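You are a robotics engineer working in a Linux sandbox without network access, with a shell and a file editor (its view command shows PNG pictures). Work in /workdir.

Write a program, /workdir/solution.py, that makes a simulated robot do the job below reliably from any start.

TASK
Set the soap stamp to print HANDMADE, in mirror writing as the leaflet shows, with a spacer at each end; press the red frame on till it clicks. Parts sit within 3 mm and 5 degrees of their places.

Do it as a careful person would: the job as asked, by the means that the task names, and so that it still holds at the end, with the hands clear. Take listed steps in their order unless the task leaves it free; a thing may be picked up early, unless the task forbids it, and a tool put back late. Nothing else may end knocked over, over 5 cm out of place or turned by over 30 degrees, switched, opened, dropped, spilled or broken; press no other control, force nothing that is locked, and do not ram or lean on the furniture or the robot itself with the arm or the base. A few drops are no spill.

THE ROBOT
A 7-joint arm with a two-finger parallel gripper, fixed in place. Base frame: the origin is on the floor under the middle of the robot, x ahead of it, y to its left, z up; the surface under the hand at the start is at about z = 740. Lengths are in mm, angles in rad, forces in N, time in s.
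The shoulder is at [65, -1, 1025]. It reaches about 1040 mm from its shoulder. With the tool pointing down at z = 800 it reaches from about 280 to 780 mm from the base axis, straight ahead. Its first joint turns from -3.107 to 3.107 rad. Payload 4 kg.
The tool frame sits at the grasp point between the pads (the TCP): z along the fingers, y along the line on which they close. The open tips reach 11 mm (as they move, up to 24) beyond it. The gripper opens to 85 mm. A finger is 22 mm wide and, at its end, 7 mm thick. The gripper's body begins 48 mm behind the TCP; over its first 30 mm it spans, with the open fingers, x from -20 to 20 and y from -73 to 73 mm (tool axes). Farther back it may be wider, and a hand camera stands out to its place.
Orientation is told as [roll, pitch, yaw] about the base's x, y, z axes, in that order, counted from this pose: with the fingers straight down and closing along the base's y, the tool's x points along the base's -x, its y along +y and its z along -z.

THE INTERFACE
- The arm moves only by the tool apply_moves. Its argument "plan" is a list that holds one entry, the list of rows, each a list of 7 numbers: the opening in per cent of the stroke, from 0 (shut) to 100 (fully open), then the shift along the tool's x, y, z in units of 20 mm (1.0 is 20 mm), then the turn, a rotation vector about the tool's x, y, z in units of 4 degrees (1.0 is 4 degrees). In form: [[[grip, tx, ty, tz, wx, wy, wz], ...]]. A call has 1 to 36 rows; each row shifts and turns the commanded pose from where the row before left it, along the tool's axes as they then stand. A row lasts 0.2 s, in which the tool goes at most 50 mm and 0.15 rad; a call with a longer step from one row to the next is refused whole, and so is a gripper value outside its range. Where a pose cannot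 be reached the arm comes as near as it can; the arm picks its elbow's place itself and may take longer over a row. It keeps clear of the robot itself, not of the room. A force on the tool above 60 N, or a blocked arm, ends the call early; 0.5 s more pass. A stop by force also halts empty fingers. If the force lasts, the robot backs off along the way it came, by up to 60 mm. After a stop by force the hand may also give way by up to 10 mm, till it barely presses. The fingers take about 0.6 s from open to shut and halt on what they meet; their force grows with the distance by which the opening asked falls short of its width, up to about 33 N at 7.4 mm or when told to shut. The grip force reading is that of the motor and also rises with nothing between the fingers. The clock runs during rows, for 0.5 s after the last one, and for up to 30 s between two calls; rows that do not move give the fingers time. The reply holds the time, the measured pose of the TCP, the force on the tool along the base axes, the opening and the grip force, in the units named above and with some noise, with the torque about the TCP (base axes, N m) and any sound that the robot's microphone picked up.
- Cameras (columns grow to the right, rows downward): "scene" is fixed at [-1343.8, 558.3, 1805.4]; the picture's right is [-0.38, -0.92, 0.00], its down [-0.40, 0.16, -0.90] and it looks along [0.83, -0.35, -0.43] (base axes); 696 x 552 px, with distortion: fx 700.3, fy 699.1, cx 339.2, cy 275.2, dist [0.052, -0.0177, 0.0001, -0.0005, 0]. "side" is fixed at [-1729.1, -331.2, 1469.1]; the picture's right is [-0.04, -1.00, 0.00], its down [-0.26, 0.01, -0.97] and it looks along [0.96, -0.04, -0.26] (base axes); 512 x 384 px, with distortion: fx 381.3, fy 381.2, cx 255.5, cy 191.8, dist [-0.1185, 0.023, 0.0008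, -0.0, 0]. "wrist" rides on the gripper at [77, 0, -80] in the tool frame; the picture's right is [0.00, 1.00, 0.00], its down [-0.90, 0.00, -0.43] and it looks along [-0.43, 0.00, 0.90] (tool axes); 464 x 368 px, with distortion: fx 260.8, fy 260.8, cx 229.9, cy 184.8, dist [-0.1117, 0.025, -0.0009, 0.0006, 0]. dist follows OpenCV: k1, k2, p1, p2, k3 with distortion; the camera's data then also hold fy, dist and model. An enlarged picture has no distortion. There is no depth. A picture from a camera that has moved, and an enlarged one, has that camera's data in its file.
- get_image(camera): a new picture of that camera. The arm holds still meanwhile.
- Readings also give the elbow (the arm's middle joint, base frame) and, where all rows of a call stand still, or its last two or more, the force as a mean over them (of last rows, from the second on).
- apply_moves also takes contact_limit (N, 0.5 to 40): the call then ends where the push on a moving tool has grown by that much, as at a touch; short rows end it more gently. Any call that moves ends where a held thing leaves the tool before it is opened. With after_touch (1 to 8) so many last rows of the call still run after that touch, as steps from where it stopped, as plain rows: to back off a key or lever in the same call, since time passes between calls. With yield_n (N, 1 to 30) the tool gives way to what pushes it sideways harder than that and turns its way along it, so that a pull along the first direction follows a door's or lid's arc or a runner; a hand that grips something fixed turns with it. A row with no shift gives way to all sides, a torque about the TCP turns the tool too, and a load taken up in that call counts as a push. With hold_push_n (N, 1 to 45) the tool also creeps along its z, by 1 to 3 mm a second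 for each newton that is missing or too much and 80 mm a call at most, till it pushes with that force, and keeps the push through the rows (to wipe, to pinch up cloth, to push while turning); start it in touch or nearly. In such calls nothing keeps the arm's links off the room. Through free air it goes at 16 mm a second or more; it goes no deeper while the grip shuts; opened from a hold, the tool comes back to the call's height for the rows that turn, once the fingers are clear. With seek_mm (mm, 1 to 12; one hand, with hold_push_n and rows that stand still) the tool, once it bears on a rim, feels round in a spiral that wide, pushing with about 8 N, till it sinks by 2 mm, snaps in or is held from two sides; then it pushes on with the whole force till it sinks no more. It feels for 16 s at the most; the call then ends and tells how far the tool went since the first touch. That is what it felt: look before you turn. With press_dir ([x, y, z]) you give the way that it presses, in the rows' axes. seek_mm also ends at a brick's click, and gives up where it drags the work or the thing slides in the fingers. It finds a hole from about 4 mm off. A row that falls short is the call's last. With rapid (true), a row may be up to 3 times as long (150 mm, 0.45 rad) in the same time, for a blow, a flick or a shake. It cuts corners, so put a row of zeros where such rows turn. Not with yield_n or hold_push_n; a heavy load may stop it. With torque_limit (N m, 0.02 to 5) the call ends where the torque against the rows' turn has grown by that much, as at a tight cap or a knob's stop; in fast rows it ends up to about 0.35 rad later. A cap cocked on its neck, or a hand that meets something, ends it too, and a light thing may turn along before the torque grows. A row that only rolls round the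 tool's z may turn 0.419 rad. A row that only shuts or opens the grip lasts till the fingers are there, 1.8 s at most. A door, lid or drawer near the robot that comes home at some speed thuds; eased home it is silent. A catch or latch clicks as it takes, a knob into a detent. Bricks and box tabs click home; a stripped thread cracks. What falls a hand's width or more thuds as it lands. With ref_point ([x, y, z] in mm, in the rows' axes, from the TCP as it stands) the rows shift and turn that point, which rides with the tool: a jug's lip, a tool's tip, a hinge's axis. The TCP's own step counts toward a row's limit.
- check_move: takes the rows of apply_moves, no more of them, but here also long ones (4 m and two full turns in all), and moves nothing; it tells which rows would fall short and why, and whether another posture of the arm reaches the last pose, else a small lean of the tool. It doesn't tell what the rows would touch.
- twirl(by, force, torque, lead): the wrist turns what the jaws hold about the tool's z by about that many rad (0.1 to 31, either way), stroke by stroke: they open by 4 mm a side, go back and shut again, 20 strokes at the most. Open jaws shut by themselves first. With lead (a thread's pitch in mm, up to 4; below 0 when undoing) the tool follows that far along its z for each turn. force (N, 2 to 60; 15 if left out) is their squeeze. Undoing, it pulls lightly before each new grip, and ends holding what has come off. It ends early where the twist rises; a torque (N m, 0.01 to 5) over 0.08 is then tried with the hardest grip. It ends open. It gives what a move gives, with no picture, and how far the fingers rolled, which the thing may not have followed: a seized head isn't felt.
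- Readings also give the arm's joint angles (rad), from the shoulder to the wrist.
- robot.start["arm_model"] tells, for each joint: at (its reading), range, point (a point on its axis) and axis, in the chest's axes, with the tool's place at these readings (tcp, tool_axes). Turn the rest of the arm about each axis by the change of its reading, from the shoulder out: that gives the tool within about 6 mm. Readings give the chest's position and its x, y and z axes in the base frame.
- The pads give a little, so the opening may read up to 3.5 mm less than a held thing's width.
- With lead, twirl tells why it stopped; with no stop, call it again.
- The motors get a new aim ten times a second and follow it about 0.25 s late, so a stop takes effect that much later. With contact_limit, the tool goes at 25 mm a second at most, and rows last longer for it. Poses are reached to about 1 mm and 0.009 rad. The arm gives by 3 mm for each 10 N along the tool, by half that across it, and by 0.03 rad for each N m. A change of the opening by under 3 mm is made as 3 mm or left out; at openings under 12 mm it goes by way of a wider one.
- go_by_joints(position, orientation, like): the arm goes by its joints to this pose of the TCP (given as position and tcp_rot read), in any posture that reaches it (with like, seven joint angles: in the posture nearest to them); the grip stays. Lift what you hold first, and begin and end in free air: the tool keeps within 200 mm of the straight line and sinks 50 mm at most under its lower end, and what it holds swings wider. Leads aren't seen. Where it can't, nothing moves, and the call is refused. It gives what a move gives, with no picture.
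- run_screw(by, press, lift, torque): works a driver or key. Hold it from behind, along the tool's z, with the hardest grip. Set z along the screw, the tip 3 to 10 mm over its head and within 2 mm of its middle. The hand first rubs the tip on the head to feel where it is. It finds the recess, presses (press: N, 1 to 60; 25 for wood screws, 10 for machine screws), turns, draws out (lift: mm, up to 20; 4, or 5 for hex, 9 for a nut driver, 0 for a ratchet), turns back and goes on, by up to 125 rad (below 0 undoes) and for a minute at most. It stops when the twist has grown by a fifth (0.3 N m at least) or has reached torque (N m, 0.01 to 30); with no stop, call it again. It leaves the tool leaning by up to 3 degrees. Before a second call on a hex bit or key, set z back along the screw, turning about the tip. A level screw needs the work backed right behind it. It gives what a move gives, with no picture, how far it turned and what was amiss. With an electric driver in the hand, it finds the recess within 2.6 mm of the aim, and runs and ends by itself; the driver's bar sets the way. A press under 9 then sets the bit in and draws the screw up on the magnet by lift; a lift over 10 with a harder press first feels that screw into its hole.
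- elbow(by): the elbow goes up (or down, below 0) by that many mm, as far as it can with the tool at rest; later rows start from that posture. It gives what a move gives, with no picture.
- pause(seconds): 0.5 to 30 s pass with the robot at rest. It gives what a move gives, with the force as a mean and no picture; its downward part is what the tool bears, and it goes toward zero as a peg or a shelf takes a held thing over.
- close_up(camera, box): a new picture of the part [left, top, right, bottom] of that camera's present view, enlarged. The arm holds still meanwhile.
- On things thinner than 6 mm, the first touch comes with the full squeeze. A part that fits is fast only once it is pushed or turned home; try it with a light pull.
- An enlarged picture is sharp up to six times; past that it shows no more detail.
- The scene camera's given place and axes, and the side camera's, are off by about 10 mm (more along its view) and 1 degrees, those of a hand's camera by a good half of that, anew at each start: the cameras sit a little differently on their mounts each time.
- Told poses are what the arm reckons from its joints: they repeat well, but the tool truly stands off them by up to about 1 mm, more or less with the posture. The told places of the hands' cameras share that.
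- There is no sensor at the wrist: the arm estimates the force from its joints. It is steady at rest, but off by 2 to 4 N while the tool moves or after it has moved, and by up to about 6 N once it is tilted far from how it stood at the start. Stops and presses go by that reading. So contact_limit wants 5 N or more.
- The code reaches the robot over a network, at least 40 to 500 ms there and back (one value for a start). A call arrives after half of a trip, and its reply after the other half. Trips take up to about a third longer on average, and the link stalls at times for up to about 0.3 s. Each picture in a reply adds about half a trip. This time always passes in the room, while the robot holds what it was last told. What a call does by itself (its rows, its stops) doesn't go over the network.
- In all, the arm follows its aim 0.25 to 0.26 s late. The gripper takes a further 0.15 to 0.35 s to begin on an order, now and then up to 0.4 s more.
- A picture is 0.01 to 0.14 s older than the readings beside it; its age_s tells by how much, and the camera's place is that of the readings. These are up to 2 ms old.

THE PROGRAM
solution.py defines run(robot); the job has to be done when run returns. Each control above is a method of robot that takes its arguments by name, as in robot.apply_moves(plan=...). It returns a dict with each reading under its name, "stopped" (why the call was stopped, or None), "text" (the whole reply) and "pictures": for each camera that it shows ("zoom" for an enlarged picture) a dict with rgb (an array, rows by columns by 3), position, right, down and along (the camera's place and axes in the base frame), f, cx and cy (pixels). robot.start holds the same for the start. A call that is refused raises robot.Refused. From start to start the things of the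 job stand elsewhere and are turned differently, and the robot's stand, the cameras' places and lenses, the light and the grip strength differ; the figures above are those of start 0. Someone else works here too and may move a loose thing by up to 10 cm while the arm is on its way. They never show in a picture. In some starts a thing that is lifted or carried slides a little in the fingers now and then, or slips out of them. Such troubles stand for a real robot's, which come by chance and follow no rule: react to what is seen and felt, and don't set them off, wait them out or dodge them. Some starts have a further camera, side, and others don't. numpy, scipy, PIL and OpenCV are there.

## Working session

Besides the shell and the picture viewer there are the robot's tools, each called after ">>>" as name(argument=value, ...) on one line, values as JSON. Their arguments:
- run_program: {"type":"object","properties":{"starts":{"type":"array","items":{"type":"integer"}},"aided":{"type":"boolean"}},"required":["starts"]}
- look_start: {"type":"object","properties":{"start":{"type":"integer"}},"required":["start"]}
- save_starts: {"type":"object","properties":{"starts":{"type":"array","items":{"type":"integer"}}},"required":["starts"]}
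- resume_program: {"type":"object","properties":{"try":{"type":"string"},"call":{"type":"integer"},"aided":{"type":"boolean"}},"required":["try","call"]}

Start 0 reads:
time: 0.0
position: [149.4, 434.8, 1058.6]
tcp_rot: [0.002, 0.0, 0.0]
wrist_force: [0.0, 0.0, 0.0]
wrist_torque: [0.0, 0.0, 0.0]
width: 85.2
gripper_force: 0.1
joint angles: [1.306, 0.328, -0.084, 1.422, 0.028, 1.393, 1.752]
elbow: [100.9, 129.0, 1423.1]
chest position: [0.0, -0.1, 1024.9]
chest axes: [[1.0, 0.0, 0.0], [0.0, 1.0, 0.0], [0.0, 0.0, 1.0]]
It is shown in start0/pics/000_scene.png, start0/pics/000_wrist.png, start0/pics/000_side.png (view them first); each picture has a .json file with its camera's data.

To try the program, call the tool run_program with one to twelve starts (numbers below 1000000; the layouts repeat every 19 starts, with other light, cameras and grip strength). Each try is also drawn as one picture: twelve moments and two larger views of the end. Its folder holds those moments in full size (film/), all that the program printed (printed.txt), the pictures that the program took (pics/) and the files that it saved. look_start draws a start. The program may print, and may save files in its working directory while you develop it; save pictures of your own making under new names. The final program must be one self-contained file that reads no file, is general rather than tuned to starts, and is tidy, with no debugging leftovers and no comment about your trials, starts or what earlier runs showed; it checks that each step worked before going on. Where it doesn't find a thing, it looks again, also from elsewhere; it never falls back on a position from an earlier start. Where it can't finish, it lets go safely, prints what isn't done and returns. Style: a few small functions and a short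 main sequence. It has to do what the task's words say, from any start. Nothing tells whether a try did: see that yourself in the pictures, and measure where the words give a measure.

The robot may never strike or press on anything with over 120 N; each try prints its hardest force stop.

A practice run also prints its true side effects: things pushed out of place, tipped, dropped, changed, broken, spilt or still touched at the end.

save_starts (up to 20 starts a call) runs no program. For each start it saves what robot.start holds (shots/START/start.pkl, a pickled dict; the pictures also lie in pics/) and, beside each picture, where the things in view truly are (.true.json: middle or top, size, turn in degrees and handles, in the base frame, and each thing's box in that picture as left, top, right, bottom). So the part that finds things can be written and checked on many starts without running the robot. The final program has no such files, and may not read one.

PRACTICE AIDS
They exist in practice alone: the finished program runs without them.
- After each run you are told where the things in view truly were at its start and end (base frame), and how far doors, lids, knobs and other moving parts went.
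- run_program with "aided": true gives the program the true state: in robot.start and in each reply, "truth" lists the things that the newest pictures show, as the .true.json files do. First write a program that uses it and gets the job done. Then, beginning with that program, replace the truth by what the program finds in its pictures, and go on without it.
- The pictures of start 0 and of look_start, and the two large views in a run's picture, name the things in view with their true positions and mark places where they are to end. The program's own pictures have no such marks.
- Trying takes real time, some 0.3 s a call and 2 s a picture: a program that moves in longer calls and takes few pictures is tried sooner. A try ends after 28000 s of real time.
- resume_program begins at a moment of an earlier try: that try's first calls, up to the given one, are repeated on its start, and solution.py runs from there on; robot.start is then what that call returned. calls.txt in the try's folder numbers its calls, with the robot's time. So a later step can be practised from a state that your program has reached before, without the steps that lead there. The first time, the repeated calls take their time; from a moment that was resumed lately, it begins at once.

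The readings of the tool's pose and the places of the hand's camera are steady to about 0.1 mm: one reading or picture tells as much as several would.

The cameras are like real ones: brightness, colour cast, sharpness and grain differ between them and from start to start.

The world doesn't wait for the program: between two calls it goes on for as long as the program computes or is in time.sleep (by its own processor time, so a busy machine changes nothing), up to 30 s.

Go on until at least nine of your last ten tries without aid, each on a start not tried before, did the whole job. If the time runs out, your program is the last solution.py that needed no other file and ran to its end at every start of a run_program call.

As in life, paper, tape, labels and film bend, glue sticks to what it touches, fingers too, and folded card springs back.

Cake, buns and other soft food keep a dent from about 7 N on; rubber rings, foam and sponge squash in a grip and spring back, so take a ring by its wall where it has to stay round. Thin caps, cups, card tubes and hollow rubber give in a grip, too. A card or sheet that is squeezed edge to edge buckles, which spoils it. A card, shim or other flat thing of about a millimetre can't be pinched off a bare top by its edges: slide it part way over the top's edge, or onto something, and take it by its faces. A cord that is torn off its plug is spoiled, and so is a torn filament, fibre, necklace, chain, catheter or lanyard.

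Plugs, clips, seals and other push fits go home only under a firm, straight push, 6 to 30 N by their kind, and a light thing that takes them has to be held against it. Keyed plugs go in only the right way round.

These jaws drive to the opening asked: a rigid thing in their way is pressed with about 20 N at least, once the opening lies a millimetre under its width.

```bash
cd /workdir; ls -laR . | head -50; cat start0/pics/*.json; nproc; python3 -c "import cv2, numpy, scipy; print(cv2.__version__, numpy.__version__, scipy.__version__)"
```

```text
.:
total 16
drwxr-xr-x  4 agent agent 4096 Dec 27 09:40 .
drwxr-xr-x 22 root  root  4096 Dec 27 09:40 ..
drwxr-xr-x  2 agent agent 4096 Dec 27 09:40 pics
drwxr-xr-x  3 agent agent 4096 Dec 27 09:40 start0

./pics:
total 8
drwxr-xr-x 2 agent agent 4096 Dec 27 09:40 .
drwxr-xr-x 4 agent agent 4096 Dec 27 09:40 ..

./start0:
total 12
drwxr-xr-x 3 agent agent 4096 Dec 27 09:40 .
drwxr-xr-x 4 agent agent 4096 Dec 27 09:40 ..
drwxr-xr-x 2 agent agent 4096 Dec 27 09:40 pics

./start0/pics:
total 1160
drwxr-xr-x 2 agent agent   4096 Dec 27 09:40 .
drwxr-xr-x 3 agent agent   4096 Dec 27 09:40 ..
-rw-r--r-- 1 agent agent    276 Jan  1  1970 000_scene.json
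-rw-r--r-- 1 agent agent 599105 Jan  1  1970 000_scene.png
-rw-r--r-- 1 agent agent    275 Jan  1  1970 000_side.json
-rw-r--r-- 1 agent agent 288333 Jan  1  1970 000_side.png
-rw-r--r-- 1 agent agent    271 Jan  1  1970 000_wrist.json
-rw-r--r-- 1 agent agent 270399 Jan  1  1970 000_wrist.png
{"position": [-1343.8, 558.3, 1805.4], "right": [-0.383, -0.9237, 0.0], "down": [-0.3976, 0.1649, -0.9026], "along": [0.8338, -0.3457, -0.4305], "f": 700.3, "cx": 339.2, "cy": 275.2, "fy": 699.1, "dist": [0.052, -0.0177, 0.0001, -0.0005, 0], "model": "radial", "age_s": 0.039}{"position": [-1729.1, -331.2, 1469.1], "right": [-0.0423, -0.9991, 0.0], "down": [-0.2616, 0.0111, -0.9651], "along": [0.9643, -0.0408, -0.2618], "f": 381.3, "cx": 255.5, "cy": 191.8, "fy": 381.2, "dist": [-0.1185, 0.023, 0.0008, -0.0, 0], "model": "radial", "age_s": 0.079}{"position": [73.3, 435.2, 1139.2], "right": [-0.0005, 1.0, 0.0017], "down": [0.9027, -0.0002, 0.4303], "along": [0.4303, 0.0018, -0.9027], "f": 260.8, "cx": 229.9, "cy": 184.8, "fy": 260.8, "dist": [-0.1117, 0.025, -0.0009, 0.0006, 0], "model": "radial", "age_s": 0.034}2
4.12.0 2.3.5 1.16.1
```

View /workdir/start0/pics/000_scene.png

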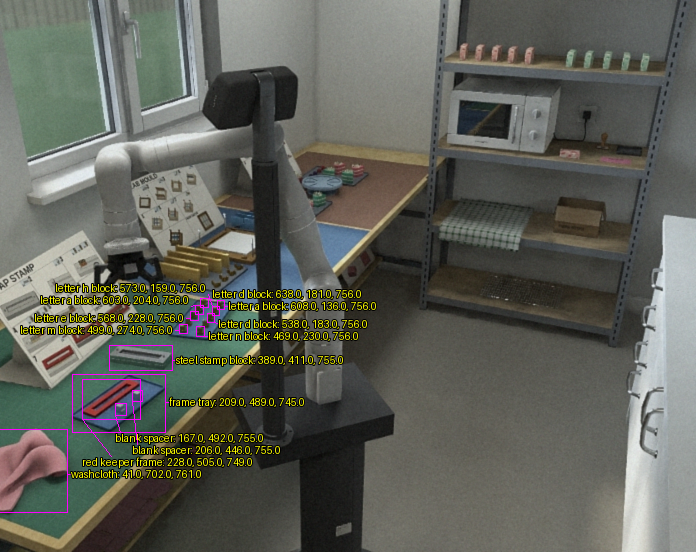

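View /workdir/start0/pics/000_wrist.png

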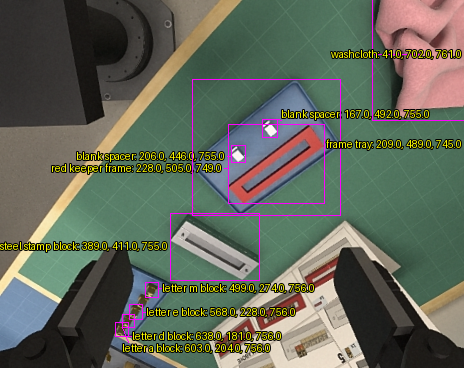

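View /workdir/start0/pics/000_side.png

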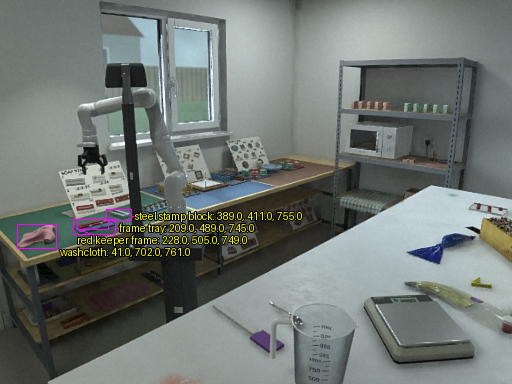

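>>> save_starts(starts=[0,1,2,3,4,5,6,7,8,9,10,11,12,13,14,15,16,17,18])

```text
shots/0: start.pkl, pics/000_scene.true.json, pics/000_wrist.true.json, pics/000_side.true.json
shots/1: start.pkl, pics/000_scene.true.json, pics/000_wrist.true.json, pics/000_side.true.json
shots/2: start.pkl, pics/000_scene.true.json, pics/000_wrist.true.json, pics/000_side.true.json
shots/3: start.pkl, pics/000_scene.true.json, pics/000_wrist.true.json, pics/000_side.true.json
shots/4: start.pkl, pics/000_scene.true.json, pics/000_wrist.true.json, pics/000_side.true.json
shots/5: start.pkl, pics/000_scene.true.json, pics/000_wrist.true.json, pics/000_side.true.json
shots/6: start.pkl, pics/000_scene.true.json, pics/000_wrist.true.json, pics/000_side.true.json
shots/7: start.pkl, pics/000_scene.true.json, pics/000_wrist.true.json, pics/000_side.true.json
shots/8: start.pkl, pics/000_scene.true.json, pics/000_wrist.true.json, pics/000_side.true.json
shots/9: start.pkl, pics/000_scene.true.json, pics/000_wrist.true.json, pics/000_side.true.json
shots/10: start.pkl, pics/000_scene.true.json, pics/000_wrist.true.json, pics/000_side.true.json
shots/11: start.pkl, pics/000_scene.true.json, pics/000_wrist.true.json, pics/000_side.true.json
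shots/12: start.pkl, pics/000_scene.true.json, pics/000_wrist.true.json, pics/000_side.true.json
shots/13: start.pkl, pics/000_scene.true.json, pics/000_wrist.true.json, pics/000_side.true.json
shots/14: start.pkl, pics/000_scene.true.json, pics/000_wrist.true.json, pics/000_side.true.json
shots/15: start.pkl, pics/000_scene.true.json, pics/000_wrist.true.json, pics/000_side.true.json
shots/16: start.pkl, pics/000_scene.true.json, pics/000_wrist.true.json, pics/000_side.true.json
shots/17: start.pkl, pics/000_scene.true.json, pics/000_wrist.true.json, pics/000_side.true.json
shots/18: start.pkl, pics/000_scene.true.json, pics/000_wrist.true.json, pics/000_side.true.json
```

```bash
cd /workdir; ls shots/0 shots/0/pics; cat shots/0/pics/000_scene.true.json; echo; python3 -c "
import pickle
d=pickle.load(open('shots/0/start.pkl','rb'))
for k,v in d.items():
    if k=='pictures':
        for c,p in v.items():
            print(c,{a:(b if a!='rgb' else b.shape) for a,b in p.items()})
    else: print(k,repr(v))
"
```

```text
shots/0:
pics
start.pkl

shots/0/pics:
000_scene.json
000_scene.png
000_scene.true.json
000_side.json
000_side.png
000_side.true.json
000_wrist.json
000_wrist.png
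000_wrist.true.json
{"time_s": 0.0, "things": [{"name": "steel stamp block", "centre": [389.0, 411.0, 755.0], "size": [160.0, 52.0, 31.0], "yaw": 54.0, "tilt": 0, "foot_top_z": [740.0, 771.0], "box": [109, 345, 172, 370]}, {"name": "letter e block", "centre": [568.0, 228.0, 756.0], "size": [12.0, 20.0, 24.0], "yaw": -34.0, "tilt": 0, "foot_top_z": [744.0, 768.0], "box": [190, 311, 198, 320]}, {"name": "letter d block", "centre": [538.0, 183.0, 756.0], "size": [12.0, 20.0, 24.0], "yaw": -34.0, "tilt": 0, "foot_top_z": [744.0, 768.0], "box": [207, 313, 214, 322]}, {"name": "letter a block", "centre": [608.0, 136.0, 756.0], "size": [12.0, 20.0, 24.0], "yaw": -34.0, "tilt": 0, "foot_top_z": [744.0, 768.0], "box": [217, 300, 224, 309]}, {"name": "letter m block", "centre": [499.0, 274.0, 756.0], "size": [12.0, 20.0, 24.0], "yaw": -34.0, "tilt": 0, "foot_top_z": [744.0, 768.0], "box": [179, 324, 187, 333]}, {"name": "letter d block", "centre": [638.0, 181.0, 756.0], "size": [12.0, 20.0, 24.0], "yaw": -34.0, "tilt": 0, "foot_top_z": [744.0, 768.0], "box": [200, 298, 208, 307]}, {"name": "letter n block", "centre": [469.0, 230.0, 756.0], "size": [12.0, 20.0, 24.0], "yaw": -34.0, "tilt": 0, "foot_top_z": [744.0, 768.0], "box": [196, 326, 204, 336]}, {"name": "letter a block", "centre": [603.0, 204.0, 756.0], "size": [12.0, 20.0, 24.0], "yaw": -34.0, "tilt": 0, "foot_top_z": [744.0, 768.0], "box": [195, 305, 203, 314]}, {"name": "letter h block", "centre": [573.0, 159.0, 756.0], "size": [12.0, 20.0, 24.0], "yaw": -34.0, "tilt": 0, "foot_top_z": [744.0, 768.0], "box": [212, 306, 219, 315]}, {"name": "blank spacer", "centre": [167.0, 492.0, 755.0], "size": [12.0, 20.0, 22.0], "yaw": -50.0, "tilt": 0, "foot_top_z": [744.0, 765.0], "box": [115, 403, 126, 415]}, {"name": "blank spacer",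 "centre": [206.0, 446.0, 755.0], "size": [12.0, 20.0, 22.0], "yaw": -50.0, "tilt": 0, "foot_top_z": [744.0, 765.0], "box": [132, 390, 142, 401]}, {"name": "red keeper frame", "centre": [228.0, 505.0, 749.0], "size": [156.0, 40.0, 10.0], "yaw": -50.0, "tilt": 0, "foot_top_z": [744.0, 753.0], "box": [82, 379, 140, 419]}, {"name": "frame tray", "centre": [209.0, 489.0, 745.0], "size": [200.0, 125.0, 11.0], "yaw": -50.0, "tilt": 0, "foot_top_z": [740.0, 751.0], "box": [72, 374, 165, 432]}, {"name": "washcloth", "centre": [41.0, 702.0, 761.0], "corners": [[-25.0, 625.0, 758.0], [140.0, 676.0, 760.0], [127.0, 793.0, 745.0], [-83.0, 748.0, 744.0]], "top_z": 802.0, "own_corners": [[114.0, 695.0, 743.0], [9.0, 676.0, 743.0], [-89.0, 733.0, 749.0], [127.0, 793.0, 745.0]], "lies_open": 0.4, "box": [-23, 429, 67, 512]}]}
stopped None
text 'time: 0.0\nposition: [149.4, 434.8, 1058.6]\ntcp_rot: [0.002, 0.0, 0.0]\nwrist_force: [0.0, 0.0, 0.0]\nwrist_torque: [0.0, 0.0, 0.0]\nwidth: 85.2\ngripper_force: 0.1\njoint angles: [1.306, 0.328, -0.084, 1.422, 0.028, 1.393, 1.752]\nelbow: [100.9, 129.0, 1423.1]\nchest position: [0.0, -0.1, 1024.9]\nchest axes: [[1.0, 0.0, 0.0], [0.0, 1.0, 0.0], [0.0, 0.0, 1.0]]'
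time 0.0
position [149.4, 434.8, 1058.6]
tcp_rot [0.002, 0.0, 0.0]
wrist_force [0.0, 0.0, 0.0]
wrist_torque [0.0, 0.0, 0.0]
width 85.2
gripper_force 0.1
joint angles [1.306, 0.328, -0.084, 1.422, 0.028, 1.393, 1.752]
elbow [100.9, 129.0, 1423.1]
chest position [0.0, -0.1, 1024.9]
chest axes [[1.0, 0.0, 0.0], [0.0, 1.0, 0.0], [0.0, 0.0, 1.0]]
scene {'position': array([-1343.8,   558.3,  1805.4]), 'right': array([-0.383 , -0.9237,  0.    ]), 'down': array([-0.3976,  0.1649, -0.9026]), 'along': array([ 0.8338, -0.3457, -0.4305]), 'f': 700.3, 'cx': 339.2, 'cy': 275.2, 'fy': 699.1, 'dist': array([ 0.052 , -0.0177,  0.0001, -0.0005,  0.    ]), 'model': 'radial', 'age_s': 0.039, 'rgb': (552, 696, 3)}
wrist {'position': array([  73.3,  435.2, 1139.2]), 'right': array([-5.0e-04,  1.0e+00,  1.7e-03]), 'down': array([ 9.027e-01, -2.000e-04,  4.303e-01]), 'along': array([ 0.4303,  0.0018, -0.9027]), 'f': 260.8, 'cx': 229.9, 'cy': 184.8, 'fy': 260.8, 'dist': array([-0.1117,  0.025 , -0.0009,  0.0006,  0.    ]), 'model': 'radial', 'age_s': 0.034, 'rgb': (368, 464, 3)}
side {'position': array([-1729.1,  -331.2,  1469.1]), 'right': array([-0.0423, -0.9991,  0.    ]), 'down': array([-0.2616,  0.0111, -0.9651]), 'along': array([ 0.9643, -0.0408, -0.2618]), 'f': 381.3, 'cx': 255.5, 'cy': 191.8, 'fy': 381.2, 'dist': array([-0.1185,  0.023 ,  0.0008, -0.    ,  0.    ]), 'model': 'radial', 'age_s': 0.079, 'rgb': (384, 512, 3)}
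arm_model {'at': [1.30568, 0.3276, -0.08465, 1.42175, 0.02705, 1.39242, 1.75161], 'range': [[-3.05433, 3.05433], [-2.19911, 2.19911], [-3.05433, 3.05433], [0.03491, 2.53073], [-3.05433, 3.05433], [-2.04204, 2.04204], [-3.05433, 3.05433]], 'point': [[60.0, 0.0, -128.4], [65.2, -1.4, 0.0], [89.1, 62.2, 199.2], [100.5, 128.7, 398.6], [131.0, 331.7, 362.0], [149.6, 434.4, 343.3], [149.3, 434.6, 175.8]], 'axis': [[0.0, 0.0, 1.0], [-0.9651, 0.2621, 0.0], [-0.0843, -0.3105, -0.9468], [-0.9826, 0.1839, 0.0272], [-0.1764, -0.9684, 0.1764], [-0.9838, 0.1793, 0.0005], [0.0003, -0.0012, 1.0]], 'slides': [False, False, False, False, False, False, False], 'tcp': [149.3, 434.8, 33.8], 'tool_axes': [[-1.0, -0.0006, 0.0003], [-0.0006, 1.0, 0.0012], [-0.0003, 0.0012, -1.0]]}
```

```bash
cd /workdir; mkdir -p v; python3 -c "
import pickle,cv2,numpy as np
W=[];S=[]
for s in range(19):
    d=pickle.load(open(f'shots/{s}/start.pkl','rb'))
    print(s,d['position'],d['tcp_rot'],{c:p['rgb'].shape for c,p in d['pictures'].items()}, d['pictures']['scene']['position'], d['pictures']['wrist']['f'])
    w=d['pictures']['wrist']['rgb'][:,:,::-1].copy(); w=cv2.resize(w,(464,368)); cv2.putText(w,str(s),(5,25),0,1,(0,255,255),2);W.append(w)
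    w=d['pictures']['scene']['rgb'][:,:,::-1].copy(); w=cv2.resize(w,(464,368)); cv2.putText(w,str(s),(5,25),0,1,(0,255,255),2);S.append(w)
W.append(W[0]*0);S.append(S[0]*0)
cv2.imwrite('v/w.png',np.vstack([np.hstack(W[i*4:i*4+4]) for i in range(5)]))
cv2.imwrite('v/s.png',np.vstack([np.hstack(S[i*4:i*4+4]) for i in range(5)]))
"
```

```text
0 [149.4, 434.8, 1058.6] [0.002, 0.0, 0.0] {'scene': (552, 696, 3), 'wrist': (368, 464, 3), 'side': (384, 512, 3)} [-1343.8   558.3  1805.4] 260.8
1 [485.3, 140.9, 1018.3] [0.0, -0.002, 0.0] {'scene': (552, 696, 3), 'wrist': (368, 464, 3), 'side': (384, 512, 3)} [-639.5  672.6 1717.8] 260.8
2 [308.1, 301.0, 1006.1] [0.0, 0.0, 0.0] {'scene': (552, 696, 3), 'wrist': (368, 464, 3), 'side': (384, 512, 3)} [-1487.5   421.5  1286.7] 260.8
3 [444.2, 287.5, 1074.4] [0.0, 0.0, 0.0] {'scene': (552, 696, 3), 'wrist': (368, 464, 3), 'side': (384, 512, 3)} [-674.7  460.2 2122.5] 260.8
4 [372.2, 270.8, 1016.2] [0.0, 0.0, 0.0] {'scene': (552, 696, 3), 'wrist': (368, 464, 3), 'side': (384, 512, 3)} [ 228.2 1033.  1421.9] 260.8
5 [459.5, 27.7, 1072.8] [0.0, -0.002, 0.0] {'scene': (552, 696, 3), 'wrist': (368, 464, 3), 'side': (384, 512, 3)} [-624.8  854.1 1394.9] 260.8
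6 [136.2, 350.9, 1087.6] [0.0, 0.0, 0.0] {'scene': (552, 696, 3), 'wrist': (368, 464, 3), 'side': (384, 512, 3)} [-244.7 1385.  2249.4] 260.8
7 [269.9, 371.5, 1079.5] [0.0, 0.002, 0.0] {'scene': (552, 696, 3), 'wrist': (368, 464, 3), 'side': (384, 512, 3)} [-1288.9   552.2  1684. ] 260.8
8 [209.0, 409.6, 1029.2] [0.0, 0.0, 0.0] {'scene': (552, 696, 3), 'wrist': (368, 464, 3), 'side': (384, 512, 3)} [-1020.6   305.3  1790.2] 260.8
9 [538.3, 72.6, 1017.2] [0.0, 0.002, 0.002] {'scene': (552, 696, 3), 'wrist': (368, 464, 3), 'side': (384, 512, 3)} [  681.6 -2431.1  2135.2] 260.8
10 [413.2, 186.2, 1000.3] [0.0, 0.0, 0.002] {'scene': (552, 696, 3), 'wrist': (368, 464, 3), 'side': (384, 512, 3)} [-869.6  680.  1249.5] 260.8
11 [459.9, 6.9, 1084.3] [0.0, -0.002, -0.002] {'scene': (552, 696, 3), 'wrist': (368, 464, 3), 'side': (384, 512, 3)} [-884.7  550.  1607.8] 260.8
12 [327.1, 323.6, 1089.2] [0.002, -0.002, 0.004] {'scene': (552, 696, 3), 'wrist': (368, 464, 3), 'side': (384, 512, 3)} [-1273.2   217.3  2239.8] 260.8
13 [448.8, 100.1, 1043.6] [0.0, 0.0, 0.0] {'scene': (552, 696, 3), 'wrist': (368, 464, 3), 'side': (384, 512, 3)} [-528.1  431.7 2233.2] 260.8
14 [130.5, 443.6, 991.3] [0.0, 0.0, 0.0] {'scene': (552, 696, 3), 'wrist': (368, 464, 3), 'side': (384, 512, 3)} [-314.4 1319.  1509.6] 260.8
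15 [317.9, 307.2, 1056.2] [0.0, 0.0, 0.0] {'scene': (552, 696, 3), 'wrist': (368, 464, 3), 'side': (384, 512, 3)} [-203.9  157.2 2245.1] 260.8
16 [248.8, 413.0, 1017.9] [0.0, 0.0, 0.0] {'scene': (552, 696, 3), 'wrist': (368, 464, 3), 'side': (384, 512, 3)} [-618.1  503.2 2263.9] 260.8
17 [181.2, 405.8, 997.2] [0.0, 0.0, 0.0] {'scene': (552, 696, 3), 'wrist': (368, 464, 3), 'side': (384, 512, 3)} [-167.1 1238.1 1457.1] 260.8
18 [287.6, 358.6, 1066.1] [0.0, -0.002, 0.002] {'scene': (552, 696, 3), 'wrist': (368, 464, 3), 'side': (384, 512, 3)} [-1021.5  1187.6  1332.1] 260.8
```

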